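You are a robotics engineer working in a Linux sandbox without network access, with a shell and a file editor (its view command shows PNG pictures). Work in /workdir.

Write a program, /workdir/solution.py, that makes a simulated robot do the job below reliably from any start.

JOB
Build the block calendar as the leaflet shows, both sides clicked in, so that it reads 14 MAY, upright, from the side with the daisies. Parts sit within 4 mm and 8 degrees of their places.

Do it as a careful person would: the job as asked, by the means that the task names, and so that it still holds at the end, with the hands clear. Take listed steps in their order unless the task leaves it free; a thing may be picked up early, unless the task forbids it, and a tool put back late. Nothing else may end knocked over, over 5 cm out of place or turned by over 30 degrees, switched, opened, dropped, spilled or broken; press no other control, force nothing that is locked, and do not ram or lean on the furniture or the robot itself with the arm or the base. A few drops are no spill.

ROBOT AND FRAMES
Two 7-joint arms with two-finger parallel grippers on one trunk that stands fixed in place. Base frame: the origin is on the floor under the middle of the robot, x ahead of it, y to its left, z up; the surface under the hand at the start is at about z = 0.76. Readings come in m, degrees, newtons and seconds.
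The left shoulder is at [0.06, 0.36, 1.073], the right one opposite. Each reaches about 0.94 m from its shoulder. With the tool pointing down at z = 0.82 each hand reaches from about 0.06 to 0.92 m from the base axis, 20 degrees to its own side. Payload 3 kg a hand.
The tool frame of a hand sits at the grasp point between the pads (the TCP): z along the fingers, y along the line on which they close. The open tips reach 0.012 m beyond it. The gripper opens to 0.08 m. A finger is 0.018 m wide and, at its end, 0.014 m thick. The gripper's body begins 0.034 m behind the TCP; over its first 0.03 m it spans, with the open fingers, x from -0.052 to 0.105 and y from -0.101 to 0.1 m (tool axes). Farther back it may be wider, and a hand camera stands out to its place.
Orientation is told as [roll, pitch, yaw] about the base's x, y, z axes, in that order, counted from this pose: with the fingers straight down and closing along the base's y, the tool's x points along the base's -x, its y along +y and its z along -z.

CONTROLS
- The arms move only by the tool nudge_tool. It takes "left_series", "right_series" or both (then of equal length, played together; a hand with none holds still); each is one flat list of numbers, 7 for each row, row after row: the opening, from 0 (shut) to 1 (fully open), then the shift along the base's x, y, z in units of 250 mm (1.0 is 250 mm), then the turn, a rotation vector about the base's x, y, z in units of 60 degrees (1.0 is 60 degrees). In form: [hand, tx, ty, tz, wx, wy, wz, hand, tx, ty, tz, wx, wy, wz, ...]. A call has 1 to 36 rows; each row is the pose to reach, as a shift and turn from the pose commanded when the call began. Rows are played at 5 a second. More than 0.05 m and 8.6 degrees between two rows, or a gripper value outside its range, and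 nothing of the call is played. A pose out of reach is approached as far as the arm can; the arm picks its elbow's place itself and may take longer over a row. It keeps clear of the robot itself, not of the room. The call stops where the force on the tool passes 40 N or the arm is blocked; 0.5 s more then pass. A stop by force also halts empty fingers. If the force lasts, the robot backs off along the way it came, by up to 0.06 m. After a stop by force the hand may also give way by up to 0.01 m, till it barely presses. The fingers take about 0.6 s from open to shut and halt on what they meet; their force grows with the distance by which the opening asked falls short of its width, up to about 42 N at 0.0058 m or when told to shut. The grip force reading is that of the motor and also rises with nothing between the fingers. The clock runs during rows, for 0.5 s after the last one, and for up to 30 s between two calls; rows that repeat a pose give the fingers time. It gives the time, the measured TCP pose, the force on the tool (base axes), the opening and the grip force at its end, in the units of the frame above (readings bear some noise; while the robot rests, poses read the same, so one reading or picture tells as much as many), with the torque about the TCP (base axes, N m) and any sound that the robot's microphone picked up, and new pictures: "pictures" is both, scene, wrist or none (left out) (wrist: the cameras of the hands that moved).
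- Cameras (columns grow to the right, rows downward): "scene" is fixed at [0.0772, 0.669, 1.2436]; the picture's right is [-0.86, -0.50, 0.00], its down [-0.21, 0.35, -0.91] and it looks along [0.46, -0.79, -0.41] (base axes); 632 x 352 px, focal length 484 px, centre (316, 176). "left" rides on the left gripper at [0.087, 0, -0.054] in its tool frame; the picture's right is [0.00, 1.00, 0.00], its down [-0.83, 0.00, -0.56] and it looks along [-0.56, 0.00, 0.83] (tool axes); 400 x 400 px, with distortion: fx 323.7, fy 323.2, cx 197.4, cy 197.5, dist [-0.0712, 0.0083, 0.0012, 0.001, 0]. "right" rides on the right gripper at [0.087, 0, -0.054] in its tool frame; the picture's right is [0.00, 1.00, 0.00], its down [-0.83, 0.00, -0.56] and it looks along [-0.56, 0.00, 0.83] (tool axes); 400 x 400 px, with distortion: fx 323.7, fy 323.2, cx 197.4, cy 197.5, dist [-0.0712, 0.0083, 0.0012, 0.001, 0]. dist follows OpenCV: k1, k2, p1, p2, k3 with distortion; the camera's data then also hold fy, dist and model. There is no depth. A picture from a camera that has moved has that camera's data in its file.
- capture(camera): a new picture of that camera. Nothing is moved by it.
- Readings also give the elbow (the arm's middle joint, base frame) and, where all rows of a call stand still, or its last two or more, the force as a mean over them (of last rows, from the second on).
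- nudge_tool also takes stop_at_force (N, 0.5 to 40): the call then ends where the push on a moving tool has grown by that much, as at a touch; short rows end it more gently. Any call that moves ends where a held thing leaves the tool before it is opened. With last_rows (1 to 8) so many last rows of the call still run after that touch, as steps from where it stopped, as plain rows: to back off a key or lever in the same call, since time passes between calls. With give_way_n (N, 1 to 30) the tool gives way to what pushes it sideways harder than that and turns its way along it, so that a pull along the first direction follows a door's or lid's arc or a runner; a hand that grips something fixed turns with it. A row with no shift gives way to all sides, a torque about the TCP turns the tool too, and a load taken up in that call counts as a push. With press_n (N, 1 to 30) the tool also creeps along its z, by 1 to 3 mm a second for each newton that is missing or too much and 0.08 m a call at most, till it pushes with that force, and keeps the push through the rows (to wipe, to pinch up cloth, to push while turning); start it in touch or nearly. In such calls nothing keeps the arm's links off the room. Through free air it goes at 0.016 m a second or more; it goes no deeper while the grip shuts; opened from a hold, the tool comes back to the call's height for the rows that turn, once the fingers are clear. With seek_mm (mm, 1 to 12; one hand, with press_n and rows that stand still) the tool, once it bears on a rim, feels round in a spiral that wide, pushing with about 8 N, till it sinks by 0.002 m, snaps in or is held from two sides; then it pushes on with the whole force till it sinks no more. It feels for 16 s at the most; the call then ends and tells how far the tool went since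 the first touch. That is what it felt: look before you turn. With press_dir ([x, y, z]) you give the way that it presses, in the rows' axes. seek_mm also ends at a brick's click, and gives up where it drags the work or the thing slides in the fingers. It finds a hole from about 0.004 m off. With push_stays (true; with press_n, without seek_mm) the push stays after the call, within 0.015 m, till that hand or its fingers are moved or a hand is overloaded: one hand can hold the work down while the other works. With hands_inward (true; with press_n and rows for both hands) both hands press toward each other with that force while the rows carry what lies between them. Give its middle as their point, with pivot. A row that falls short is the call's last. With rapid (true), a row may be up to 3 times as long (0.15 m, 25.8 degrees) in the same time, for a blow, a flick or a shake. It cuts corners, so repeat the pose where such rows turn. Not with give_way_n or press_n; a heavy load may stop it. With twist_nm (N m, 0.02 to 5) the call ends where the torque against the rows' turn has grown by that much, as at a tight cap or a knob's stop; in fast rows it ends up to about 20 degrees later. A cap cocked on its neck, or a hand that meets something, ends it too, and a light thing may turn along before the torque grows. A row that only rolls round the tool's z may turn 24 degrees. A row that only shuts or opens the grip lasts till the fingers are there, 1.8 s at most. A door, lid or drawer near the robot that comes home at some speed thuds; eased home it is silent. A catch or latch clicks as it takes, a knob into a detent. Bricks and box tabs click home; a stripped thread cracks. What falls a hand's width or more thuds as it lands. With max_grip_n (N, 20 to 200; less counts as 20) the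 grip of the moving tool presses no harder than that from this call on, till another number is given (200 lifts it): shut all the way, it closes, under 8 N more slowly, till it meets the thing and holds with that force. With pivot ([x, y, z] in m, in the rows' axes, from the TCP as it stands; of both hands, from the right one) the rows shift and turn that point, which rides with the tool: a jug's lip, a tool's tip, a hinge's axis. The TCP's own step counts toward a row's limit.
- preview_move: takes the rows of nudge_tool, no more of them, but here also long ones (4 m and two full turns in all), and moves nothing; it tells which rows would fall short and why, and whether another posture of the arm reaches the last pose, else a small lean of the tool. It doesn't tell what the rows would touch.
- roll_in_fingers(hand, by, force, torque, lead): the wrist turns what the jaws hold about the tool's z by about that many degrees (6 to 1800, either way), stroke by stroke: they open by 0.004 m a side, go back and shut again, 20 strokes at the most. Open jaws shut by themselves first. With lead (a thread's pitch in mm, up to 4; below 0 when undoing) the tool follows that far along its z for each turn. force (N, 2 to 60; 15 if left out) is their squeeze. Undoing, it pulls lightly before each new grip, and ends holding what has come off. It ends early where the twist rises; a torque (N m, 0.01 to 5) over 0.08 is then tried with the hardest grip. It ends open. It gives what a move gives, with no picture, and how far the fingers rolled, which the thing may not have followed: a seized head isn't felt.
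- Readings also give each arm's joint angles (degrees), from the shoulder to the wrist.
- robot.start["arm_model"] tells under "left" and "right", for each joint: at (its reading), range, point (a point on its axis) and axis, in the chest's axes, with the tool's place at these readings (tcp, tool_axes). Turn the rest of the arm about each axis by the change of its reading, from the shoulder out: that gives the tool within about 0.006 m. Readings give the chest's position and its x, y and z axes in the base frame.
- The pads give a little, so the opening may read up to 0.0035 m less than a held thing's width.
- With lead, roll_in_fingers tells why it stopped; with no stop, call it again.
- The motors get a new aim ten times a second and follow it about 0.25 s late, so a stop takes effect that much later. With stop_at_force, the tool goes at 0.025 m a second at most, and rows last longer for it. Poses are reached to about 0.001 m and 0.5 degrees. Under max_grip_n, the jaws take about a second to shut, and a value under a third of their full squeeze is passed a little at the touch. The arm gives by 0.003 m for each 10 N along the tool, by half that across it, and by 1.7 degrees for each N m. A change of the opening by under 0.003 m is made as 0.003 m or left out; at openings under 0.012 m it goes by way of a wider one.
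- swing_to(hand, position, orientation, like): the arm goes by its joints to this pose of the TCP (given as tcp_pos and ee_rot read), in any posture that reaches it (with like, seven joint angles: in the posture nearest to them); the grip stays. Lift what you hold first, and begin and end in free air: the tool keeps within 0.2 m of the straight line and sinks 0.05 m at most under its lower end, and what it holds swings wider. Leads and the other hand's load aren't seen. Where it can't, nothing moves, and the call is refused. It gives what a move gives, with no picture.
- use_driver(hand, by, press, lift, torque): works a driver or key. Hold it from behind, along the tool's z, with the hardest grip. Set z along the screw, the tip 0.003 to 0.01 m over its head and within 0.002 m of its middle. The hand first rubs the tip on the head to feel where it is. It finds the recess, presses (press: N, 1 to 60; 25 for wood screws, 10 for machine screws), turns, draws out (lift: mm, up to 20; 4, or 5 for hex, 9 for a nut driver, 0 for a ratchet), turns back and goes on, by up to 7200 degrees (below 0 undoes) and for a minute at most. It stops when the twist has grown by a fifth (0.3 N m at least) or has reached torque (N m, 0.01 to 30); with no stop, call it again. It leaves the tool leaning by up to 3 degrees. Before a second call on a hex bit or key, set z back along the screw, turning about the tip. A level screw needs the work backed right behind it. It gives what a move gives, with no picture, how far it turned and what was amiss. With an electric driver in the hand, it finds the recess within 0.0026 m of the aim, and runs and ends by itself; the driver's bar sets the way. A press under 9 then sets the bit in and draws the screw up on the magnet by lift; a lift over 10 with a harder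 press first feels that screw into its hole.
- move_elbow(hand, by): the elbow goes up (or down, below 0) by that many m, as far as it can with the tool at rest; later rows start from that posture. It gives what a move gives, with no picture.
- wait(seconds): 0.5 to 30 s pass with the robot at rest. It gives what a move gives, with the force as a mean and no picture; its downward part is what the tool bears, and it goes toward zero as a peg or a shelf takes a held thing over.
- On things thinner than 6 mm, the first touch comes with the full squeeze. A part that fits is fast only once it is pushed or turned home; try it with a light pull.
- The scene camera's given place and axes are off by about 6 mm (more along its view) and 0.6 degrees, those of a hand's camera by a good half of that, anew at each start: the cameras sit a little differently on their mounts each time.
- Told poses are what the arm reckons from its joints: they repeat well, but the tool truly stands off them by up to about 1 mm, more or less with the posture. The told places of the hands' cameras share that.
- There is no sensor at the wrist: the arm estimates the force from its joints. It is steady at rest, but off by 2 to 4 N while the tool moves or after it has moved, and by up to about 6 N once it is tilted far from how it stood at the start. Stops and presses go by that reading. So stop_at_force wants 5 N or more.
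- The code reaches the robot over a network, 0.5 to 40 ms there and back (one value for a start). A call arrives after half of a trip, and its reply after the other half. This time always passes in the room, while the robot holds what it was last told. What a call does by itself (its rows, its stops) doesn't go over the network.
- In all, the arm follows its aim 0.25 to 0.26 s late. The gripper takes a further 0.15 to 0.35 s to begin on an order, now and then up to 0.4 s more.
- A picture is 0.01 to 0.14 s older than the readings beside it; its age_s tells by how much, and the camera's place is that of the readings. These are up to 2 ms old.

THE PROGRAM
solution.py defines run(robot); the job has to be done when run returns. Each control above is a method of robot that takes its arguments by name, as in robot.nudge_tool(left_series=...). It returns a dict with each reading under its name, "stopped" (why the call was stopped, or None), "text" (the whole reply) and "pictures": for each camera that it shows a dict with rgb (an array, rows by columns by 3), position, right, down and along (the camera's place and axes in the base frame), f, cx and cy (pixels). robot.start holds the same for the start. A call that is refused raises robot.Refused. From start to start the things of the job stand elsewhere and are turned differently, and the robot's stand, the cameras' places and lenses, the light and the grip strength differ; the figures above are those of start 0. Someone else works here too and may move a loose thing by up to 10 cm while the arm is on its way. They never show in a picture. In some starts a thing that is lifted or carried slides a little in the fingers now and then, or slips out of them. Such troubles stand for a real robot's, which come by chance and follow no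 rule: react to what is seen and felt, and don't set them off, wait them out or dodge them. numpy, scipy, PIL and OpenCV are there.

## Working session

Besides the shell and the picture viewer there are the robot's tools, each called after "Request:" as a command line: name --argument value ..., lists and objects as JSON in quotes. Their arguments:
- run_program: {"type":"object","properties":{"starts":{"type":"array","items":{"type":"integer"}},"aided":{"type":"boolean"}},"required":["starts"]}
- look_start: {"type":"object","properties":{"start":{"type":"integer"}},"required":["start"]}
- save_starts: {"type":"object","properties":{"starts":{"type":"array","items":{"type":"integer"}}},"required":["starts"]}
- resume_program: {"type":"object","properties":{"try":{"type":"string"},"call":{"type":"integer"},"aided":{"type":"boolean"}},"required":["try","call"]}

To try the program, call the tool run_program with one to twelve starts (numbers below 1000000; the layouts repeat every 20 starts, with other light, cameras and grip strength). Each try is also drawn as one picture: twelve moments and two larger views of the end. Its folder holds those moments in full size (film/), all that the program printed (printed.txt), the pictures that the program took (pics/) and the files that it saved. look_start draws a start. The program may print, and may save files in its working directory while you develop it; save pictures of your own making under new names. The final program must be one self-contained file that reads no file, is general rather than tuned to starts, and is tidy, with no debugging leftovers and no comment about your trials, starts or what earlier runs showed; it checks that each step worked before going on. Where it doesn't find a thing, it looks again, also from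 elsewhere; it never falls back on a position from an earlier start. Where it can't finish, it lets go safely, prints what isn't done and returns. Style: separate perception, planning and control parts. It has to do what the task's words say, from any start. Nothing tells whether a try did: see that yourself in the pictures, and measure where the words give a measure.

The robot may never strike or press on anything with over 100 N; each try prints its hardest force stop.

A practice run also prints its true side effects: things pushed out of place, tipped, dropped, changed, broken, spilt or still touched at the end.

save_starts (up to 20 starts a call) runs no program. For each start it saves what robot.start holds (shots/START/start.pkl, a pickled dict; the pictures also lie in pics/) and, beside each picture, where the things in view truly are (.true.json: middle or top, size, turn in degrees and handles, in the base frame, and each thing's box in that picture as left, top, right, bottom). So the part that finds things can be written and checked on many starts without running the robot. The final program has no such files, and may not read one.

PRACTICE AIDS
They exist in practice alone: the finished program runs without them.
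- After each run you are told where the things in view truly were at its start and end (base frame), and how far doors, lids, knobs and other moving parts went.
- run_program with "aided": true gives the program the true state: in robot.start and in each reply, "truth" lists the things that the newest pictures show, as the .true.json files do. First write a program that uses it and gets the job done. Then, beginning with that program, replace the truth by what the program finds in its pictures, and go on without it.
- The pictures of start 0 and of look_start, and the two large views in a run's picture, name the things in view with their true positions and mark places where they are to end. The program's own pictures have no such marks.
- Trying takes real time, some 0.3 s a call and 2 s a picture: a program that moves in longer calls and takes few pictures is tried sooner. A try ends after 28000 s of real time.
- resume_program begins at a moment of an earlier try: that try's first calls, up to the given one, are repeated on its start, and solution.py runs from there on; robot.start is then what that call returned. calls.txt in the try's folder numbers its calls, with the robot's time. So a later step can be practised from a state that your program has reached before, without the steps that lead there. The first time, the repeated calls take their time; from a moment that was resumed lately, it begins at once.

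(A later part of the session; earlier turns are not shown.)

```bash
cd /workdir; ls; wc -l src/*.py; ls dev; ls runs 2>/dev/null | tail -20
```

```text
dev
pics
runs
shots
solution.py
src
start0
    23 src/00_head.py
   224 src/10_geom.py
   293 src/15_parts.py
   390 src/20_percept.py
    50 src/22_mount.py
    72 src/23_marks.py
   191 src/24_find.py
   119 src/30_plan_arm.py
    70 src/32_plan_route.py
   337 src/34_plan_grasp.py
   155 src/40_control.py
   273 src/50_cell.py
   311 src/60_job.py
  2508 total
a.png
b.png
base.py
base2.py
build.py
caps.py
chaos.py
colstat.py
crop.py
dims.py
ed.py
fit0.py
glyphs.pkl
glyphs.py
held.py
leaf.png
lib.py
logrobot.py
m.png
m0.png
m1.png
mk.sh
mkc.sh
mont.py
pics.py
plan_all.py
rect.py
smoke.py
sum.py
t_collect.py
t_prev.py
tab.py
tab2.py
tr.py
trace.py
v_cases.py
v_lead.py
v_mom.py
v_search.py
x_cal.py
x_load.py
x_push.py
026_start13
026_start5
026_start6
026_start7
027_start11
027_start14
027_start15
027_start16
027_start17
027_start9
028_start11
028_start17
028_start5
028_start7
029_start21
029_start22
029_start23
029_start24
029_start26
029_start28
```

```bash
cd /workdir; cat src/00_head.py src/10_geom.py src/15_parts.py
```

```text
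"""Builds the block calendar so that it reads 14 MAY from the side with the daisies.

Geometry    poses, the parts' shapes and their places in the calendar
Perception  finds the parts by colour and fits their edges in the hand cameras' pictures
Planning    chooses hands, grasps, viewpoints and paths that are in reach and clear
Control     moves the arms, grips and presses
Job         the leaflet's steps in order, each one checked before the next

Lengths are in metres and angles in degrees. A pose is a 4 x 4 matrix in the base frame.
"""
import collections
import contextlib
import copy
import functools
import itertools

import cv2
import numpy as np
from scipy.spatial import KDTree
from scipy.spatial.transform import Rotation

MM = 0.001
EX, EY, EZ = np.eye(3)


# ======================================================================================
# Geometry
# ======================================================================================

def pose(position=(0, 0, 0), rotation=None):
    result = np.eye(4)
    result[:3, 3] = position
    if rotation is not None:
        result[:3, :3] = rotation
    return result


def turn(axis, degrees):
    """The rotation matrix for an angle about a unit axis."""
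    return cv2.Rodrigues(np.asarray(axis, float) * np.radians(degrees))[0]


def inverse(frame):
    back = frame[:3, :3].T
    return pose(-back @ frame[:3, 3], back)


def apply(frame, points):
    return np.asarray(points) @ frame[:3, :3].T + frame[:3, 3]


def shifted(frame, shift):
    return pose(frame[:3, 3] + shift, frame[:3, :3])


def about_face(frame):
    """The frame, given half a turn about the vertical."""
    return pose(frame[:3, 3], turn(EZ, 180) @ frame[:3, :3])


def twisted(frame, twist):
    """The frame shifted by twist[:3] and turned about its origin by twist[3:] (radians)."""
    return pose(frame[:3, 3] + twist[:3], cv2.Rodrigues(np.array(twist[3:]))[0] @ frame[:3, :3])


def twist_between(start, end):
    spin = Rotation.from_matrix(end[:3, :3] @ start[:3, :3].T).as_rotvec()
    return np.concatenate([end[:3, 3] - start[:3, 3], spin])


def distance_and_angle(start, end):
    twist = twist_between(start, end)
    return np.linalg.norm(twist[:3]), np.degrees(np.linalg.norm(twist[3:]))


def least_turned(options, frame):
    return min(options, key=lambda option: distance_and_angle(option, frame)[1])


def heading(vector):
    return np.degrees(np.arctan2(vector[1], vector[0]))


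def levelled(rotation):
    """The rotation, tilted by the least that sets one of its axes upright."""
    axis = np.argmax(np.abs(rotation[2]))
    up = rotation[:, axis] * np.sign(rotation[2, axis])
    return Rotation.align_vectors([EZ], [up])[0].as_matrix() @ rotation


def tilt(frame):
    """By how many degrees none of the frame's axes is upright."""
    return np.degrees(np.arccos(min(np.abs(frame[2, :3]).max(), 1.0)))


def unit(vector):
    return vector / np.linalg.norm(vector)


def prism_edges(outline, axis, low, high):
    """The edges of an outline that is drawn out from low to high along an axis."""
    ends = [np.insert(np.array(outline, float), axis, level, axis=1) for level in (low, high)]
    rims = [(end[i - 1], end[i]) for end in ends for i in range(len(outline))]
    return rims + list(zip(*ends))


def block_edges(block):
    x0, x1, y0, y1, z0, z1 = block
    return prism_edges([(x0, y0), (x1, y0), (x1, y1), (x0, y1)], 2, z0, z1)


def right_angle_turns():
    """The 24 rotations that bring a cube onto itself."""
    return np.round(Rotation.create_group("O").as_matrix())


class Boxes:
    """A set of oriented boxes."""

    FAR = 0.03

    def __init__(self, centres, axes, halves):
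        self.centres, self.axes, self.halves = centres, axes, halves

    @classmethod
    def between(cls, spans):
        """Boxes along the axes from their spans (x0, x1, y0, y1, z0, z1) in millimetres."""
        spans = np.array(spans, float).reshape(-1, 3, 2) * MM
        axes = np.tile(np.eye(3), (len(spans), 1, 1))
        return cls(spans.mean(2), axes, np.abs(spans[..., 1] - spans[..., 0]) / 2)

    @classmethod
    def union(cls, sets):
        sets = [cls.between([])] + list(sets)
        return cls(*(np.concatenate([getattr(boxes, field) for boxes in sets])
                     for field in ("centres", "axes", "halves")))

    def moved(self, frame):
        return Boxes(apply(frame, self.centres), frame[:3, :3] @ self.axes, self.halves)

    def grown(self, margin):
        return Boxes(self.centres, self.axes, self.halves + margin)

    def _local(self, points):
        """Each point in the axes of each box."""
        along = points @ self.axes.transpose(1, 0, 2).reshape(3, -1)
        return (along.reshape(len(points), *self.centres.shape)
                - np.einsum("ki,kij->kj", self.centres, self.axes))

    def distances(self, points):
        """The distance of each point from each box."""
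        return np.linalg.norm(np.maximum(np.abs(self._local(points)) - self.halves, 0), axis=2)

    def hide(self, points, eye):
        """Tells for each point whether a box lies between it and the eye."""
        if not len(points) or not len(self.centres):
            return np.zeros(len(points), bool)
        start = self._local(points)
        way = self._local(eye[None]) - start
        way[np.abs(way) < 1e-9] = 1e-9
        halves = self.halves - 0.05 * MM
        first, second = (-halves - start) / way, (halves - start) / way
        enter, leave = np.minimum(first, second).max(2), np.maximum(first, second).min(2)
        return ((enter < leave) & (leave > 0) & (enter < 1)).any(1)

    def clearance(self, frames, others):
        """The gap to the other boxes (FAR at most, below 0 in overlap) at each of the frames."""
        frames = np.asarray(frames).reshape(-1, 4, 4)
        gaps = np.full(len(frames), self.FAR)
        if not len(frames) or not len(self.centres) or not len(others.centres):
            return gaps
        centres = self.centres @ frames[:, :3, :3].transpose(0, 2, 1) + frames[:, None, :3, 3]
        apart = others.distances(centres.reshape(-1, 3)).reshape(*centres.shape[:2], -1)
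        radii = np.linalg.norm(self.halves, axis=1)[:, None]
        at, own, other = np.nonzero(apart - radii < self.FAR / 2)
        back = (frames[at, :3, :3] @ self.axes[own]).transpose(0, 2, 1)
        relative = back @ others.axes[other]
        offset = back @ (others.centres[other] - centres[at, own])[..., None]
        theirs = relative.transpose(0, 2, 1)
        crossed = np.cross(np.eye(3)[None, :, None], theirs[:, None]).reshape(-1, 9, 3)
        lines = np.concatenate([np.broadcast_to(np.eye(3), theirs.shape), theirs, crossed], 1)
        lengths = np.linalg.norm(lines, axis=2)
        split = (np.abs(lines @ offset) - np.abs(lines) @ self.halves[own][..., None]
                 - np.abs(lines @ relative) @ others.halves[other][..., None])[..., 0]
        split = np.where(lengths > 0.02, split / np.maximum(lengths, 0.02), -1.0)
        np.minimum.at(gaps, at, split.max(1))
        return gaps


class Shape:
    """A rigid shape, given in millimetres.

    blocks: boxes that make up its outside; the first one is where it is gripped
    edges: what a camera can see of it (the blocks' edges if left out)
    solids: boxes that make it up with its slots left open
    rounding: the radius of a plain block's edges
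    """

    def __init__(self, blocks, edges=None, solids=None, rounding=0.0):
        if edges is None:
            edges = [edge for block in blocks for edge in block_edges(block)]
        self.blocks = Boxes.between(blocks)
        self.solids = Boxes.between(solids or blocks)
        self.edges, self.rounding = np.array(edges, float) * MM, rounding * MM
        self.half = self.blocks.halves[0]
        self.corners = self._lattice((-1, 1), self.blocks.halves)
        self.skin = self._lattice((-1, -0.5, 0, 0.5, 1), np.minimum(self.blocks.halves - 2 * MM,
                                                                    0.89 * self.blocks.halves))
        self.radius = np.linalg.norm(self.corners, axis=1).max()
        self.symmetries = [pose(rotation=rotation) for rotation in right_angle_turns()
                           if self._maps_onto_itself(rotation)]

    def _lattice(self, steps, halves):
        signs = np.array([sign for sign in itertools.product(steps, repeat=3)
                          if np.abs(sign).max() == 1])
        return (self.blocks.centres[:, None] + signs * halves[:, None]).reshape(-1, 3)

    def _maps_onto_itself(self, rotation):
        gaps = np.linalg.norm((self.corners @ rotation.T)[:, None] - self.corners, axis=2)
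        return gaps.min(1).max() < 0.1 * MM

    def edge_insets(self, eye):
        """For each edge, from where it would be if it were sharp to where the eye sees it."""
        middles, ways = self.edges.mean(1), self.edges[:, 1] - self.edges[:, 0]
        outward = np.sign(middles) * (ways == 0)
        rim = np.cross(ways, eye - middles)
        rim *= (np.sign((rim * outward).sum(1)) / np.linalg.norm(rim, axis=1))[:, None]
        outline = (rim * outward >= 0).all(1)[:, None]
        return self.rounding * (np.where(outline, rim, outward / np.sqrt(2)) - outward)

    def depth(self, rotation):
        """How far the shape reaches below its origin when it is turned so."""
        return -(self.corners @ rotation[2]).min()

    @property
    def stance(self):
        """A rotation in which the shape lies flat."""
        return turn(EY, 90) if self.half[0] < self.half[2] else np.eye(3)

    @property
    def period(self):
        """After how many degrees about the vertical the lying shape looks the same."""
        ups = [self.stance @ same[:3, :3] @ self.stance[2] for same in self.symmetries]
        return 360 // sum(up[2] > 0.5 for up in ups)

    def resting(self, rotation, x, y, floor):
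        return pose((x, y, floor + self.depth(rotation)), rotation)


def slotted_shape(blocks, slots, edges=None):
    """A shape whose first block has two slots, given as spans, side by side along x."""
    x0, x1, y0, y1, z0, z1 = blocks[0]
    left, right = slots
    solids = [(x0, x1, y0, left[2], z0, z1), (x0, x1, left[3], y1, z0, z1),
              (x0, left[0], y0, y1, z0, z1), (left[1], right[0], y0, y1, z0, z1),
              (right[1], x1, y0, y1, z0, z1)] + blocks[1:]
    return Shape(blocks, edges, solids)


def roof_shape():
    slab = (-58, 58, -25, 25, -5, 5)
    slots = [(x - 4.6, x + 4.6, -12.6, 12.6, -5, 5) for x in (-SIDE_X, SIDE_X)]
    edges = [edge for block in [slab] + slots for edge in block_edges(block)]
    return slotted_shape([slab], slots, edges)


def plinth_shape():
    """The plinth with the rail at its back. Its lowest edges lie in shade."""
    rail = (-37.5, 37.5, 27.5, 33.8, 0, 12)
    slots = [(x - 4.4, x + 4.4, -4.35, 20.35, -10.5, 0) for x in (-SIDE_X, SIDE_X)]
    edges = block_edges((-58, 58, -38, 38, -15, 0)) + block_edges(rail)[4:]
    edges += [edge for slot in slots for edge in block_edges(slot)[4:8]]
    return slotted_shape([(-58, 58, -38, 38, -16, 0), rail], slots, edges)


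def side_shape():
    """A side with its short tab below and its long, bevelled tab above."""
    half = [(12, -37.5), (12, -27.5), (21, -27.5), (21, 27.5), (12, 27.5), (12, 39.3), (10.8, 40.5)]
    outline = half + [(-y, z) for y, z in reversed(half)]
    return Shape([(-4.1, 4.1, -21, 21, -27.5, 27.5), (-4.1, 4.1, -12, 12, -37.5, 40.5)],
                 prism_edges(outline, 0, -4.1, 4.1))


class Part:
    """A thing with a shape and a colour.

    place: where it belongs, in millimetres from the middle of the plinth's top
    marks: what is printed on its faces as (glyph, outward normal, the glyph's up)
    Seen from the daisies, a part in its place has x to the right, y to the back and z up.
    """

    def __init__(self, name, shape, colour, place=(0, 0, 0), marks=()):
        self.name, self.shape, self.colour, self.marks = name, shape, colour, marks
        self.place = pose(np.array(place) * MM)

    def variants(self, frame):
        """All poses that serve as well as this one."""
        return [frame] if self.marks else [frame @ same for same in self.shape.symmetries]

    def nearest_variant(self, frame, other):
        return least_turned(self.variants(frame), other)


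def cube_marks(front, right, back, left, top):
    return [(front, -EY, EZ), (right, EX, EZ), (back, EY, EZ), (left, -EX, EZ), (top, EZ, EY)]


SIDE_X = 42.9
SIDE, SLAB, BASE = side_shape(), roof_shape(), plinth_shape()
BAR = Shape([(-38, 38, -6.25, 6.25, -6.25, 6.25)], rounding=0.4)
CUBE = Shape([(-19, 19, -19, 19, -19, 19)], rounding=0.9)

PLINTH = Part("plinth", BASE, "wood")
LEFT_SIDE = Part("left side", SIDE, "cream", (-SIDE_X, 8, 27.5))
RIGHT_SIDE = Part("right side", SIDE, "cream", (SIDE_X, 8, 27.5))
GREEN_BAR = Part("green bar", BAR, "green", (0, 20.9, 6.25))
ORANGE_BAR = Part("orange bar", BAR, "orange", (0, 8.3, 6.25))
YELLOW_BAR = Part("yellow bar", BAR, "yellow", (0, -4.3, 6.25),
                  [("MAY", -EY, EZ), ("JUNE", EZ, EY), ("JULY", EY, EZ)])
PINK_CUBE = Part("pink cube", CUBE, "pink", (-19.4, 8, 31.5), cube_marks(*"16720"))
BLUE_CUBE = Part("blue cube", CUBE, "blue", (19.4, 8, 31.5), cube_marks(*"40123"))
ROOF = Part("roof", SLAB, "wood", (0, 8, 60))
# A bar fits between the sides with under a millimetre to spare. So it is laid askew, with one
# end just behind their front edges and up against one side; a push swings the other end in.
ENTRANCE, HALF_WAY_ACROSS = -13 * MM, 38.8 * MM
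BAR_DOORSTEPS = [pose(np.array([0, -24, 6.25]) * MM, turn(EZ, angle)) for angle in (-15, 15)]
PUSH_LANE = Boxes.between([(-18, 18, -110, -38, -2, 60)])
LEVELS = np.array([0, 12.5, 55]) * MM
STEPS = [RIGHT_SIDE, LEFT_SIDE, GREEN_BAR, ORANGE_BAR, YELLOW_BAR, PINK_CUBE, BLUE_CUBE, ROOF]

# The work board has its origin in the middle of its top, x to the right and y to the back.
# The rack that holds the sides is a part of it, and the leaflet leans behind its back edge.
TABLE_HEIGHT = 0.76
BOARD_SIZE = np.array([620, 260, 6]) * MM
BOARD = Shape([(-310, 310, -130, 130, -6, 0)])
RACK = slotted_shape([(-38, 38, -25, 25, -14, 0)],
                     [(x - 4.4, x + 4.4, -12.35, 12.35, -10.5, 0) for x in (-23, 23)])
RACK_ON_BOARD = pose(np.array([-200, 70, 14]) * MM)
RACK_SEATS = [pose(np.array([x, 0, 27.5]) * MM) for x in (23, -23)]
LEAFLET = Boxes.between([(-211, 211, 0, 60, 0, 298)]).moved(
    pose(np.array([0, 134, -6]) * MM, turn(EX, -26.8)))
GIFT_BOX = Part("gift box", Shape([(-65.5, 65.5, -65.5, 65.5, -97, -26),
                                   (-69.5, 69.5, -69.5, 69.5, -26, 0)]), "purple")
BOW = Boxes.between([(-50, 50, -50, 50, 0, 28)])

# The hand in the tool's frame: palm, the block opposite the camera, camera, strut and wrist.
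TOOL_DOWN = np.diag([-1.0, 1.0, -1.0])
FINGER_REACH = 12 * MM
FINGER_THICKNESS = 14 * MM
WIDEST_GAP = 80 * MM
HAND_BODY = Boxes.between([
    (-20, 20, -101, 101, -44, -34), (-22.5, 22.5, -102, 102, -55, -44),
    (-24.5, 24.5, -103, 103, -65, -55), (-27, 27, -103, 103, -76, -65),
    (-32, 32, -104, 104, -110, -76), (-52, -29, -16, 16, -80, -44.5),
    (78, 106, -15, 15, -64, -46), (76, 113, -15, 15, -85, -57), (30, 78, -6, 6, -102, -74),
    (-48, 48, -88, 88, -140, -106), (-55, 55, -55, 55, -290, -140)])


def finger_boxes(gap):
    """Both fingers at an opening; the tips' corners are rounded."""
    inner = gap / 2 / MM
    finger = [(6, 0, 14, 8, 12), (9, 0, 14, -7, 10), (10.5, 4, 20, -18, -7),
              (11, 10, 26, -34, -18)]
    return Boxes.between([(-half, half, side * (inner + y0), side * (inner + y1), z0, z1)
                          for side in (-1, 1) for half, y0, y1, z0, z1 in finger])


def hand_boxes(gap):
    return Boxes.union([HAND_BODY, finger_boxes(gap)])


def over(shape, frame, points):
    """Tells for each point whether it is over the shape's first block."""
    return (np.abs(apply(inverse(frame), points)[..., :2]) < shape.half[:2]).all(-1)


class Scene:
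    """What is known about the things on the table.

    read: the parts of which it is known which face is which
    leads: where a lost part seemed to be from afar, until a closer look bears that out
    """

    def __init__(self, board):
        self.board = board
        self.gift_box = None
        self.poses = {}
        self.built = []
        self.read = set()
        self.last_seen = {}
        self.leads = {}
        self.false_leads = collections.defaultdict(list)

    @property
    def floor(self):
        return self.board[2, 3]

    @property
    def rack(self):
        return self.board @ RACK_ON_BOARD

    def on_board(self, points):
        return over(BOARD, self.board, points)

    def over_plinth(self, points):
        return over(BASE, self.poses[PLINTH], points)

    def floors(self, part):
        """The levels on which the part can lie: each one's height and a test for points over it."""
        def beside_board(points):
            x, y = apply(inverse(self.board), points)[..., :2].T
            return (np.abs(x) < 0.41) & (y > -0.13) & (y < 0.17) & ~self.on_board(points)

        def over_rack(points):
            return over(RACK, self.rack, points)

        def over_bare_board(points):
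            return self.on_board(points) & ~over_rack(points) & ~self.over_plinth(points)

        if part is PLINTH:
            return [(self.floor, self.on_board)]
        levels = self.poses[PLINTH][2, 3] + LEVELS[:2 + bool(self.built)]
        return ([(self.floor - BOARD_SIZE[2], beside_board), (self.floor, over_bare_board),
                 (self.rack[2, 3], over_rack)] + [(level, self.over_plinth) for level in levels]
                + [self.top_of(other) for other in STEPS
                   if other is not part and other in self.poses and other not in self.built])

    def top_of(self, part):
        """The height of the part's top and a test for points over it."""
        frame = self.poses[part]
        height, blocks = apply(frame, part.shape.corners)[:, 2].max(), part.shape.blocks.moved(frame)
        return height, lambda points: blocks.distances(
            np.atleast_2d(points) * (1, 1, 0) + height * EZ).min(1) < 3 * MM

    def sockets(self, part):
        """The poses in which a side sits in a free slot, or the roof on the sides' tabs."""
        if part.shape is not SIDE:
            return [self.place(ROOF)] if part is ROOF and LEFT_SIDE in self.built else []
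        slots = [*self.rack @ np.array(RACK_SEATS), self.place(LEFT_SIDE), self.place(RIGHT_SIDE)]
        twin = self.poses.get(LEFT_SIDE if part is RIGHT_SIDE else RIGHT_SIDE)
        return [slot for slot in slots if twin is None or distance_and_angle(slot, twin)[0] > 0.02]

    def settled(self, part, frame):
        """The nearest pose in which the part rests level on what may be under it."""
        rotation, floors = levelled(frame[:3, :3]), self.floors(part)
        heights = [height for height, covers in floors if covers(frame[:3, 3])] or floors[0][:1]
        centres = [height + part.shape.depth(rotation) for height in heights]
        if part.shape is SIDE and rotation[2, 2] > 0.5:
            centres = [slot[2, 3] for slot in self.sockets(part)
                       if np.linalg.norm((slot - frame)[:2, 3]) < 8 * MM] or centres
        return pose((*frame[:2, 3], min(centres, key=lambda z: abs(z - frame[2, 3]))), rotation)

    def is_settled(self, part, frame):
        distance, angle = distance_and_angle(frame, self.settled(part, frame))
        return distance < 1.5 * MM and angle < 2

    def between_sides(self, part, frame):
        """The pose, moved across by the little that keeps the part out of the two sides."""
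        if part.shape in (BAR, CUBE) and LEFT_SIDE in self.built:
            x, y, z = apply(inverse(self.poses[PLINTH]) @ frame, part.shape.corners).T
            excess = max(x.max() - HALF_WAY_ACROSS, 0) + min(x.min() + HALF_WAY_ACROSS, 0)
            if abs(excess) < 4 * MM and ENTRANCE < y.mean() < 30 * MM and z.max() < LEVELS[2]:
                return shifted(frame, -excess * self.poses[PLINTH][:3, 0])
        return frame

    def misplacement(self, part):
        """How far the part is off its place: a twist in the calendar's axes."""
        local = inverse(self.poses[PLINTH]) @ self.poses[part]
        return twist_between(part.nearest_variant(part.place, local), local)

    def place(self, part):
        return self.poses[PLINTH] @ part.place

    def set_downs(self, part):
        """The poses in which the part may be let go; a bar is pushed in from there."""
        return [variant for spot in (BAR_DOORSTEPS if part.shape is BAR else [part.place])
                for variant in part.variants(self.poses[PLINTH] @ spot)]

    def note(self, part, frame):
        """Notes the part's pose. Which face is which stays known unless it has moved far."""
        if part in self.poses:
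            frame = least_turned(frame @ part.shape.symmetries, self.poses[part])
            distance, angle = distance_and_angle(self.poses[part], frame)
            if distance > 15 * MM or angle > 20:
                self.read.discard(part)
        self.poses[part] = frame

    def drop(self, part, frame):
        """Notes that the part has fallen from there; it is first looked for right below."""
        self.poses[part] = self.settled(part, frame)
        self.read.discard(part)

    def forget(self, part):
        """Notes that the part isn't where it was thought to be."""
        if part in self.leads:
            self.false_leads[part].append(self.leads.pop(part))
        elif part in self.poses:
            self.last_seen[part] = self.poses[part]
        self.poses.pop(part, None)
        self.read.discard(part)

    def untried(self, part, points):
        """Tells for each point whether it is away from the leads that came to nothing."""
        tried = np.reshape(self.false_leads[part], (-1, 1, 3))
        return (np.linalg.norm((points - tried)[..., :2], axis=2) > 0.025).all(0)

    def move_board(self, frame):
        """Notes the board's pose; the sides in its rack go along."""
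        for part in (LEFT_SIDE, RIGHT_SIDE):
            self.poses[part] = frame @ inverse(self.board) @ self.poses[part]
        self.board = frame

    def move_plinth(self, frame):
        """Notes the plinth's pose; what is built on it goes along."""
        for part in self.built:
            self.poses[part] = frame @ inverse(self.poses[PLINTH]) @ self.poses[part]
        self.poses[PLINTH] = frame

    def things(self, without=(), field="blocks"):
        """The rack and the loose things."""
        return Boxes.union([getattr(RACK, field).moved(self.rack)]
                           + [getattr(part.shape, field).moved(frame)
                              for part, frame in self.poses.items() if part not in without])

    def surroundings(self):
        """The table, the board, the leaflet and room for whatever stands behind the board."""
        zones = [(-900, 900, -145, 900, -60, -6), (-900, -211, 160, 900, -6, 130),
                 (211, 900, 155 if self.gift_box is None else 280, 900, -6, 130)]
        fixed = Boxes.union([BOARD.blocks, LEAFLET, Boxes.between(zones)]).moved(self.board)
        if self.gift_box is None:
            return fixed
        return Boxes.union([fixed, Boxes.union([GIFT_BOX.shape.blocks, BOW]).moved(self.gift_box)])

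    def obstacles(self, without=()):
        return Boxes.union([self.surroundings(), self.things(without)])

    def calendar_before(self, part):
        """The room that the calendar will take up when the part's turn comes."""
        return Boxes.union(other.shape.blocks.moved(self.place(other))
                           for other in STEPS[:STEPS.index(part)])
```

```bash
cd /workdir; cat src/20_percept.py
```

```text
# ======================================================================================
# Perception
# ======================================================================================

# Colours as (log red/green, log blue/green), with their spread along and across the hue.
COLOURS = {
    "teal": (-0.42, -0.10, 0.11, 0.08), "cream": (0.05, -0.12, 0.10, 0.07),
    "wood": (0.24, -0.39, 0.11, 0.06), "green": (-0.39, -0.62, 0.18, 0.10),
    "orange": (0.46, -0.76, 0.15, 0.08), "yellow": (0.15, -1.05, 0.28, 0.09),
    "pink": (0.47, 0.04, 0.14, 0.08), "blue": (-0.46, 0.30, 0.14, 0.08),
    "purple": (0.42, 0.68, 0.22, 0.10),
}
# What a colour may pass for from afar, where it is thin or in glare, and how much that counts.
LOOKALIKES = [("orange", "wood", 0.5), ("pink", "cream", 0.3), ("wood", "cream", 0.3),
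              ("yellow", "cream", 0.25)]


def camera_pose(shot):
    """The place that a picture's camera is told to have: x right, y down, z along its view."""
    axes = np.column_stack([shot["right"], shot["down"], shot["along"]])
    return pose(shot["position"], Rotation.from_matrix(axes).as_matrix())


class Picture:
    """A picture of a hand's camera, freed of distortion."""

    def __init__(self, shot, mount, tool, gap):
        lens = np.array([[shot["f"], 0, shot["cx"]], [0, shot.get("fy", shot["f"]), shot["cy"]],
                         [0, 0, 1.0]])
        height, width = shot["rgb"].shape[:2]
        maps = cv2.initUndistortRectifyMap(lens, np.array(shot.get("dist", np.zeros(5))), None,
                                           lens, (width, height), cv2.CV_32FC1)
        self.rgb = cv2.remap(shot["rgb"].astype(np.float32), *maps, cv2.INTER_CUBIC,
                             borderMode=cv2.BORDER_REPLICATE).clip(0, 255)
        self.told = camera_pose(shot)
        self.lens, self.size, self.tool, self.mount = lens, np.array([width, height]), tool, mount
        self.fingers = finger_boxes(gap).moved(tool)
        self.range = (self.told[2, 3] - TABLE_HEIGHT) / max(-self.told[2, 2], 0.3)

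    @property
    def camera(self):
        return self.told @ self.mount.correction

    def homogeneous(self, points):
        camera = self.camera
        return (np.asarray(points) - camera[:3, 3]) @ camera[:3, :3] @ self.lens.T

    def project(self, points):
        scaled = self.homogeneous(points)
        return scaled[..., :2] / np.maximum(scaled[..., 2:], 1e-3)

    def on_plane(self, pixels, height):
        """Where the pixels' rays meet the level plane at that height."""
        camera = self.camera
        rays = np.insert(pixels, 2, 1.0, axis=1) @ np.linalg.inv(self.lens).T @ camera[:3, :3].T
        return camera[:3, 3] + rays * ((height - camera[2, 3]) / np.minimum(rays[:, 2:], -1e-3))

    def shows(self, points, blockers=None, border=3):
        """Tells for each point whether it is in the picture and not hidden."""
        pixels = self.project(points)
        seen = ((pixels > border) & (pixels < self.size - 1 - border)).all(1)
        hiders = [self.fingers.grown(self.mount.slack)] + ([blockers] if blockers else [])
        seen[seen] = ~Boxes.union(hiders).hide(points[seen], self.camera[:3, 3])
        return seen

    def likeness(self):
        """For each colour and pixel, how probable it is that the pixel has that colour."""
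        return classify_colours(self.rgb, LOOKALIKES if self.range > 0.27 else [])

    def edginess(self):
        """How near each pixel is to an edge: one image for each 30 degrees, stacked in rows."""
        smooth = cv2.GaussianBlur(self.rgb, (0, 0), 1.0)
        down, right = np.gradient(2 * smooth / (3 + 0.02 * smooth.mean(2, keepdims=True)),
                                  axis=(0, 1))
        window, images = (1 + 2 * round(1.2 * MM * self.lens[0, 0] / self.range),) * 2, []
        for way in np.exp(1j * np.radians(range(0, 180, 30))):
            change = (right + 1j * down) * np.complex64(way).conj()
            contrast = np.linalg.norm(change.imag, axis=2) - np.linalg.norm(change.real, axis=2)
            images.append(cv2.blur(cv2.dilate(1 - 2 / (2 + contrast.clip(0)), np.ones(window)),
                                   window))
        return np.vstack(images)


def sample(image, pixels, interpolation=cv2.INTER_LINEAR):
    """The image's values at an array of pixels that has at least two leading axes."""
    grid = pixels.reshape(len(pixels), -1, 2).astype(np.float32)
    values = cv2.remap(image, grid, None, interpolation, borderMode=cv2.BORDER_REPLICATE)
    return values.reshape(pixels.shape[:-1] + image.shape[2:])


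def classify_colours(rgb, lookalikes):
    """The colours' probabilities in a picture, whose cast is judged by the board's teal."""
    smooth = np.sqrt(cv2.GaussianBlur(rgb * rgb, (0, 0), 1.2))
    logs = np.log(smooth + 4)
    chroma = np.dstack([logs[..., 0] - logs[..., 1], logs[..., 2] - logs[..., 1]])
    cast = chroma - np.float32(COLOURS["teal"][:2])
    board = (np.abs(cast) < 0.2).all(2) & (smooth[..., 1] > 25) & (smooth[..., 1] < 245)
    if board.sum() > 3000:
        chroma -= 0.7 * np.median(cast[board], axis=0)
    noise = (2.5 / (smooth[..., 1] + 4)) ** 2
    glare = 0.1 * np.clip((smooth.max(2) - 235) / 20, 0, 1)
    scores = {}
    for name, (red, blue, along, across) in COLOURS.items():
        hue = unit(np.float32([red, blue]))
        offset = chroma - np.float32([red, blue])
        radial, lateral = offset @ hue, offset @ np.float32([-hue[1], hue[0]])
        misfit = (radial ** 2 / (along ** 2 + noise + glare * (radial < 0) * (red ** 2 + blue ** 2))
                  + lateral ** 2 / (across ** 2 + noise + 0.1 * glare))
        scores[name] = (1 + misfit / 8) ** -5
    total = sum(scores.values()) + 0.002
    likeness = {name: (score / total).astype(np.float32) for name, score in scores.items()}
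    for name, other, share in lookalikes:
        likeness[name] = likeness[name] + np.float32(share * scores[other] / total)
    return likeness


def spread(shift, spin, axes=np.eye(3)):
    """The uncertainty of a pose: millimetres along and degrees about the given axes."""
    scales = np.concatenate([np.broadcast_to(shift, 3) * MM, np.radians(np.broadcast_to(spin, 3))])
    return np.kron(np.eye(2), axes) * scales


class Traces:
    """The contrast across short pieces of a shape's edges, as the pictures show it.

    grain: by how many pixels a piece may be off; more than one where it is close to the lens
    """

    STEP = 0.5
    PIECE = 14
    SAMPLES = np.linspace(-0.9, 0.9, 9)

    def __init__(self, shape, frame, pictures, blockers, reach):
        self.offsets = np.arange(-reach, reach + self.STEP / 2, self.STEP)
        blockers = Boxes.union([shape.solids.moved(frame), blockers])
        found = [self._trace(shape, frame, picture, blockers) for picture in pictures]
        self.slopes, self.contrast, self.weights = (np.concatenate(field) for field in zip(*found))
        self.grain = np.maximum(0.33 * MM * np.linalg.norm(self.slopes[:, :3], axis=1), 1.0)

    def _trace(self, shape, frame, picture, blockers):
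        ends = apply(frame, shape.edges)
        lengths = np.linalg.norm(np.diff(picture.project(ends), axis=1)[:, 0], axis=1)
        lengths[(picture.homogeneous(ends)[..., 2] < 0.01).any(1)] = 0
        counts = np.where(lengths < 7, 0, np.clip(np.round(lengths / self.PIECE), 1, 30))
        edge = np.repeat(np.arange(len(ends)), counts.astype(int))
        rank = np.arange(len(edge)) - np.searchsorted(edge, edge)
        share = (1 - 4 / lengths[edge]) / counts[edge]
        along = (2 / lengths[edge])[:, None] + share[:, None] * (
            rank[:, None] + 0.5 + self.SAMPLES / 2)
        points = ends[edge, :1] + along[..., None] * np.diff(ends, axis=1)[edge]
        seen = picture.shows(points[:, ::4].reshape(-1, 3), blockers).reshape(-1, 3).all(1)
        insets = shape.edge_insets(apply(inverse(frame), picture.camera[:3, 3]))
        points = (points + (insets @ frame[:3, :3].T)[edge, None])[seen]
        if not len(points):
            return np.zeros((0, 6)), np.zeros((0, len(self.offsets))), np.zeros(0)

        pixels = picture.project(points)
        way = pixels[:, -1] - pixels[:, 0]
        length = np.linalg.norm(way, axis=1)
        normal = way[:, ::-1] * (-1, 1) / length[:, None]
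        steps = np.arange(-2, len(self.offsets) + 2) * self.STEP + self.offsets[0]
        grid = pixels[:, :, None] + normal[:, None, None] * steps[:, None]
        profile = sample(picture.rgb, grid).mean(1)
        change = np.linalg.norm(profile[:, 4:] - profile[:, :-4], axis=2)
        contrast = change / (3.0 + 0.02 * profile[:, 2:-2].mean(2))

        middle = points[:, len(self.SAMPLES) // 2]
        nudged = picture.project(middle[:, None] + np.eye(3) * 1e-5)
        slope = ((nudged - picture.project(middle)[:, None]) @ normal[..., None])[..., 0] / 1e-5
        slopes = np.hstack([slope, np.cross(middle - frame[:3, 3], slope)])
        return slopes, contrast, np.minimum(length / self.PIECE, 1.2)

    def best_twist(self, uncertainty):
        """Tries a grid of poses for the one that lays the most edge on contrast."""
        effect = self.slopes @ uncertainty
        directions = np.linalg.svd(effect * self.weights[:, None], full_matrices=False)[2][:3]
        grids = []
        for direction in directions:
            pixels = max(np.percentile(np.abs(effect @ direction), 85), 1e-3)
            count = int(min(2.5 * pixels, self.offsets[-1]) / 1.2)
            grids.append(np.arange(-count, count + 1) * 1.2 / pixels)
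        trials = np.stack(np.meshgrid(*grids), -1).reshape(-1, 3) @ directions
        merit = np.pad(self.contrast / (self.contrast + 4), ((0, 0), (1, 1)), constant_values=0.2)
        index = (trials @ effect.T - self.offsets[0]) / self.STEP + 1.5
        index = np.clip(index, 0, merit.shape[1] - 1).astype(int)
        score = merit[np.arange(len(merit)), index] @ self.weights / self.weights.sum()
        return uncertainty @ trials[np.argmax(score - 0.004 * (trials ** 2).sum(1))]

    def matches(self, twist, tolerance):
        """For each piece the place and the strength of the peak that fits this twist best."""
        before, peak, after = self.contrast[:, :-2], self.contrast[:, 1:-1], self.contrast[:, 2:]
        places = self.offsets[1:-1] + self.STEP / 2 * (before - after) / np.minimum(
            before - 2 * peak + after, -1e-6)
        strength = np.where((peak > before) & (peak >= after), np.clip((peak - 1) / 2, 0, 1), 0)
        misfit = (places - (self.slopes @ twist)[:, None]) / self.grain[:, None]
        nearness = np.exp(-0.5 * (misfit / tolerance) ** 2)
        best = np.arange(len(peak)), np.argmax(strength * np.sqrt(peak) * nearness, axis=1)
        return places[best], strength[best]


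class Sighting:
    """A fitted pose.

    support: the share of the visible edges that the pictures bear out
    length: how many pieces of edge are visible
    colour: the share of the visible faces that has the part's colour
    doubt: what speaks against it otherwise
    """

    def __init__(self, frame, support=0.0, length=0.0, information=np.zeros((6, 6))):
        self.pose, self.support, self.length, self.information = frame, support, length, information
        self.colour = self.in_view = self.doubt = 0.0

    @property
    def merit(self):
        return (self.support * min(self.colour / 0.7, 1.0) * min(self.in_view / 0.5, 1.0)
                - self.doubt)

    @property
    def rank(self):
        """Of two sightings of the same part, the one of higher rank is to be believed."""
        return self.merit + 0.6 * self.colour


def fit_edges(shape, guess, pictures, uncertainty, blockers, reach=14):
    """The pose near the guess at which the shape's edges lie on those in the pictures."""
    traces = Traces(shape, guess, pictures, blockers, reach)
    if len(traces.weights) < 6:
        return Sighting(guess)
    frame = twisted(guess, traces.best_twist(uncertainty))
    prior = np.linalg.inv(uncertainty @ uncertainty.T)
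    for tolerance in (2.5, 1.5, 1.0):
        traces = Traces(shape, frame, pictures, blockers, 5)
        if len(traces.weights) < 6:
            return Sighting(guess)
        twist, drift = np.zeros(6), twist_between(guess, frame)
        for _ in range(4):
            places, strength = traces.matches(twist, tolerance)
            misfit = (places - traces.slopes @ twist) / traces.grain
            weights = (traces.weights * strength / (1 + (2 * misfit / tolerance) ** 2) ** 1.5
                       / (0.6 * traces.grain) ** 2)
            information = traces.slopes.T @ (traces.slopes * weights[:, None])
            twist = np.linalg.solve(information + prior,
                                    traces.slopes.T @ (weights * places) - prior @ drift)
        frame = twisted(frame, twist)
    borne_out = np.minimum(2 * strength, 1) * (np.abs(misfit) < 1.0)
    length = traces.weights.sum()
    return Sighting(frame, borne_out @ traces.weights / length, length, information)


def colour_share(part, frame, pictures, blockers):
    """How much of what should be the part has its colour, and how much of it is in view.

    Glare may hide any colour.
    """
    points = apply(frame, part.shape.skin)
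    values, in_view = [], 0.0
    for picture in pictures:
        seen = picture.shows(points, blockers)
        if seen.any():
            pixels = picture.project(points[seen])[None]
            values.append(np.maximum(sample(picture.likeness[part.colour], pixels),
                                     0.55 * (sample(picture.rgb, pixels).max(2) > 245)))
            in_view = max(in_view, seen.mean())
    return (float(np.hstack(values).mean()) if values else 0.0), in_view


def rough_fits(part, frames, picture, skin=None):
    """How well the part fits the picture at each of many poses, in three shares.

    They tell how much of its skin has its colour, how much of a rim round it has that colour,
    too, and how much of its outline lies on edges. Pixels are complex numbers here.
    """
    views = np.float32(picture.lens @ inverse(picture.camera)[:3] @ frames)

    def project(points):
        x, y, z = (views @ np.float32(np.insert(points, 3, 1, axis=1).T)).swapaxes(0, 1)
        return (x + 1j * y) / np.maximum(z, 0.01)

    def share(image, pixels, layer=0):
        inside = ((pixels.real > 0) & (pixels.real < picture.size[0] - 1)
                  & (pixels.imag > 0) & (pixels.imag < picture.size[1] - 1))
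        grid = np.stack([pixels.real, pixels.imag + layer * picture.size[1]], -1)
        return np.where(inside, sample(image, grid), 0.25).mean(1)

    corners, rows = project(part.shape.corners), np.arange(len(frames))[:, None]
    ways = np.complex64(np.exp(-2j * np.pi * np.arange(16) / 16))
    hull = corners[rows, (corners[:, None] * ways[:, None]).real.argmax(2)]
    legs = np.roll(hull, -1, axis=1) - hull
    ends = np.abs(legs).cumsum(1)
    stations = ends[:, -1:] * np.float32(np.arange(0.5, 32) / 32)
    leg = rows, (ends[:, None] < stations[..., None]).sum(2)
    along = legs[leg] / np.abs(legs[leg])
    outline = hull[leg] + legs[leg] - along * (ends[leg] - stations)
    rim = outline - 1j * along * (4 * MM * picture.lens[0, 0] / views[:, 2, 3:])
    likeness = picture.likeness[part.colour]
    return (share(likeness, project(part.shape.skin[::2] if skin is None else skin)),
            share(likeness, rim),
            share(picture.edginess, outline, np.round(np.angle(along) * 6 / np.pi) % 6))


def rough_merits(*arguments):
    covered, spilt, edged = rough_fits(*arguments)
    return covered - 0.7 * spilt + 0.8 * edged - np.maximum(0.45 - covered, 0) * 3


def level_candidates(part, floor, picture, allowed, others, cover=None):
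    """The poses that fit best of those in which the part lies at that height, clear of others.

    cover: boxes in the part's frame that hide some of it
    """
    shape = part.shape
    rotation, period = shape.stance, min(shape.period, 180)
    pixels = np.argwhere(picture.likeness[part.colour][::2, ::2] > 0.3)[:, ::-1] * 2.0
    middle = rotation @ shape.blocks.centres[0]
    centres = picture.on_plane(pixels, floor + shape.depth(rotation) + middle[2])
    centres = centres[np.linalg.norm(centres - picture.camera[:3, 3], axis=1) < 0.6]
    pitch = max(2.5 * MM, np.sort(shape.half)[1] / 6)
    cells = np.unique(np.round(centres[allowed(centres), :2] / pitch), axis=0)
    if not len(cells):
        return []
    centres = np.insert(cells * pitch, 2, centres[0, 2], axis=1)
    frames, merits = [], []
    for angle in range(0, period, 6):
        turned = pose(rotation=turn(EZ, angle) @ rotation) @ pose(-shape.blocks.centres[0])
        frames.append(np.tile(turned, (len(centres), 1, 1)))
        frames[-1][:, :3, 3] += centres
        eye = apply(inverse(turned), picture.camera[:3, 3] - centres.mean(0))
        skin = cover and shape.skin[~cover.hide(shape.skin, eye)]
        merits.append(rough_merits(part, frames[-1], picture, skin))
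    found = best_distinct(shape, np.concatenate(frames), np.concatenate(merits), others,
                          6 if part is PLINTH else 4)
    return found + [about_face(frame) for frame in found if shape.period > period]


def tumbled_candidates(part, point, floor, pictures, others):
    """Poses near the point, turned any way, that fit the pictures. Found by annealing."""
    shape, random = part.shape, np.random.default_rng(len(pictures))
    frames, merits = np.tile(pose(point), (1500, 1, 1)), np.full(1500, -np.inf)
    for step, size in enumerate(np.append([9, 9, 9], np.geomspace(0.7, 0.04, 120))):
        if step in (20, 50):
            best = np.argsort(-merits)[:len(merits) // 3]
            frames, merits = frames[best], merits[best]
        trials, moves = frames.copy(), random.normal(size=(2, len(frames), 3))
        trials[:, :3, 3] += moves[0] * min(size, 0.7) * 15 * MM
        trials[:, :3, :3] = Rotation.from_rotvec(moves[1] * size / 2).as_matrix() @ frames[:, :3, :3]
        lowest = floor - (trials[:, 2, :3] @ shape.corners.T).min(1)
        trials[:, 2, 3] = np.maximum(trials[:, 2, 3], lowest)
        new = np.mean([rough_merits(part, trials, picture) for picture in pictures], axis=0)
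        frames[new > merits], merits = trials[new > merits], np.maximum(new, merits)
    return best_distinct(shape, frames, merits, others, 8)


def best_distinct(shape, frames, merits, others, count):
    """The best of the poses that are clear of the other things and unlike each other."""
    best = np.argsort(-merits)[:min((merits > 0.15).sum(), 3000)]
    frames, found = frames[best][shape.solids.clearance(frames[best], others) > -5 * MM], []
    while len(found) < count and len(frames):
        found.append(frames[0])
        twins = (frames[0] @ shape.symmetries)[:, :3, :3]
        alike = np.einsum("nij,sij->ns", frames[:, :3, :3], twins).max(1) > 2.93
        near = np.linalg.norm(frames[:, :3, 3] - frames[0, :3, 3], axis=1) < shape.radius / 4
        frames = frames[~(near & alike)]
    return found


def find_board(pictures):
    """The board's pose from the teal in the pictures, or None if its outline isn't whole."""
    pitch, height = 3 * MM, TABLE_HEIGHT + BOARD_SIZE[2]
    x, y = np.meshgrid(np.arange(0.1, 1.2, pitch), np.arange(-0.8, 0.8, pitch), indexing="ij")
    points = np.stack([x, y, np.full_like(x, height)], -1)
    teal = np.zeros(x.shape, np.float32)
    for picture in pictures:
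        seen = picture.shows(points.reshape(-1, 3)).reshape(x.shape)
        teal = np.maximum(teal, seen * sample(picture.likeness["teal"], picture.project(points)))
    mask = cv2.morphologyEx(np.uint8(teal > 0.5), cv2.MORPH_OPEN, np.ones((5, 5), np.uint8))
    count, labels, stats, _ = cv2.connectedComponentsWithStats(mask)
    if count < 2:
        return None
    patch = points[labels == 1 + stats[1:, cv2.CC_STAT_AREA].argmax()][:, :2]
    corners = cv2.boxPoints(cv2.minAreaRect(np.float32(patch / MM))) * MM
    short, long = sorted(np.diff(corners[:3], axis=0), key=np.linalg.norm)
    if np.abs(np.linalg.norm([long, short], axis=1) - BOARD_SIZE[:2]).max() > 0.025:
        return None
    right = unit(long) * -np.sign(long[1])
    return pose((*corners.mean(0), height), turn(EZ, heading(right)))
```

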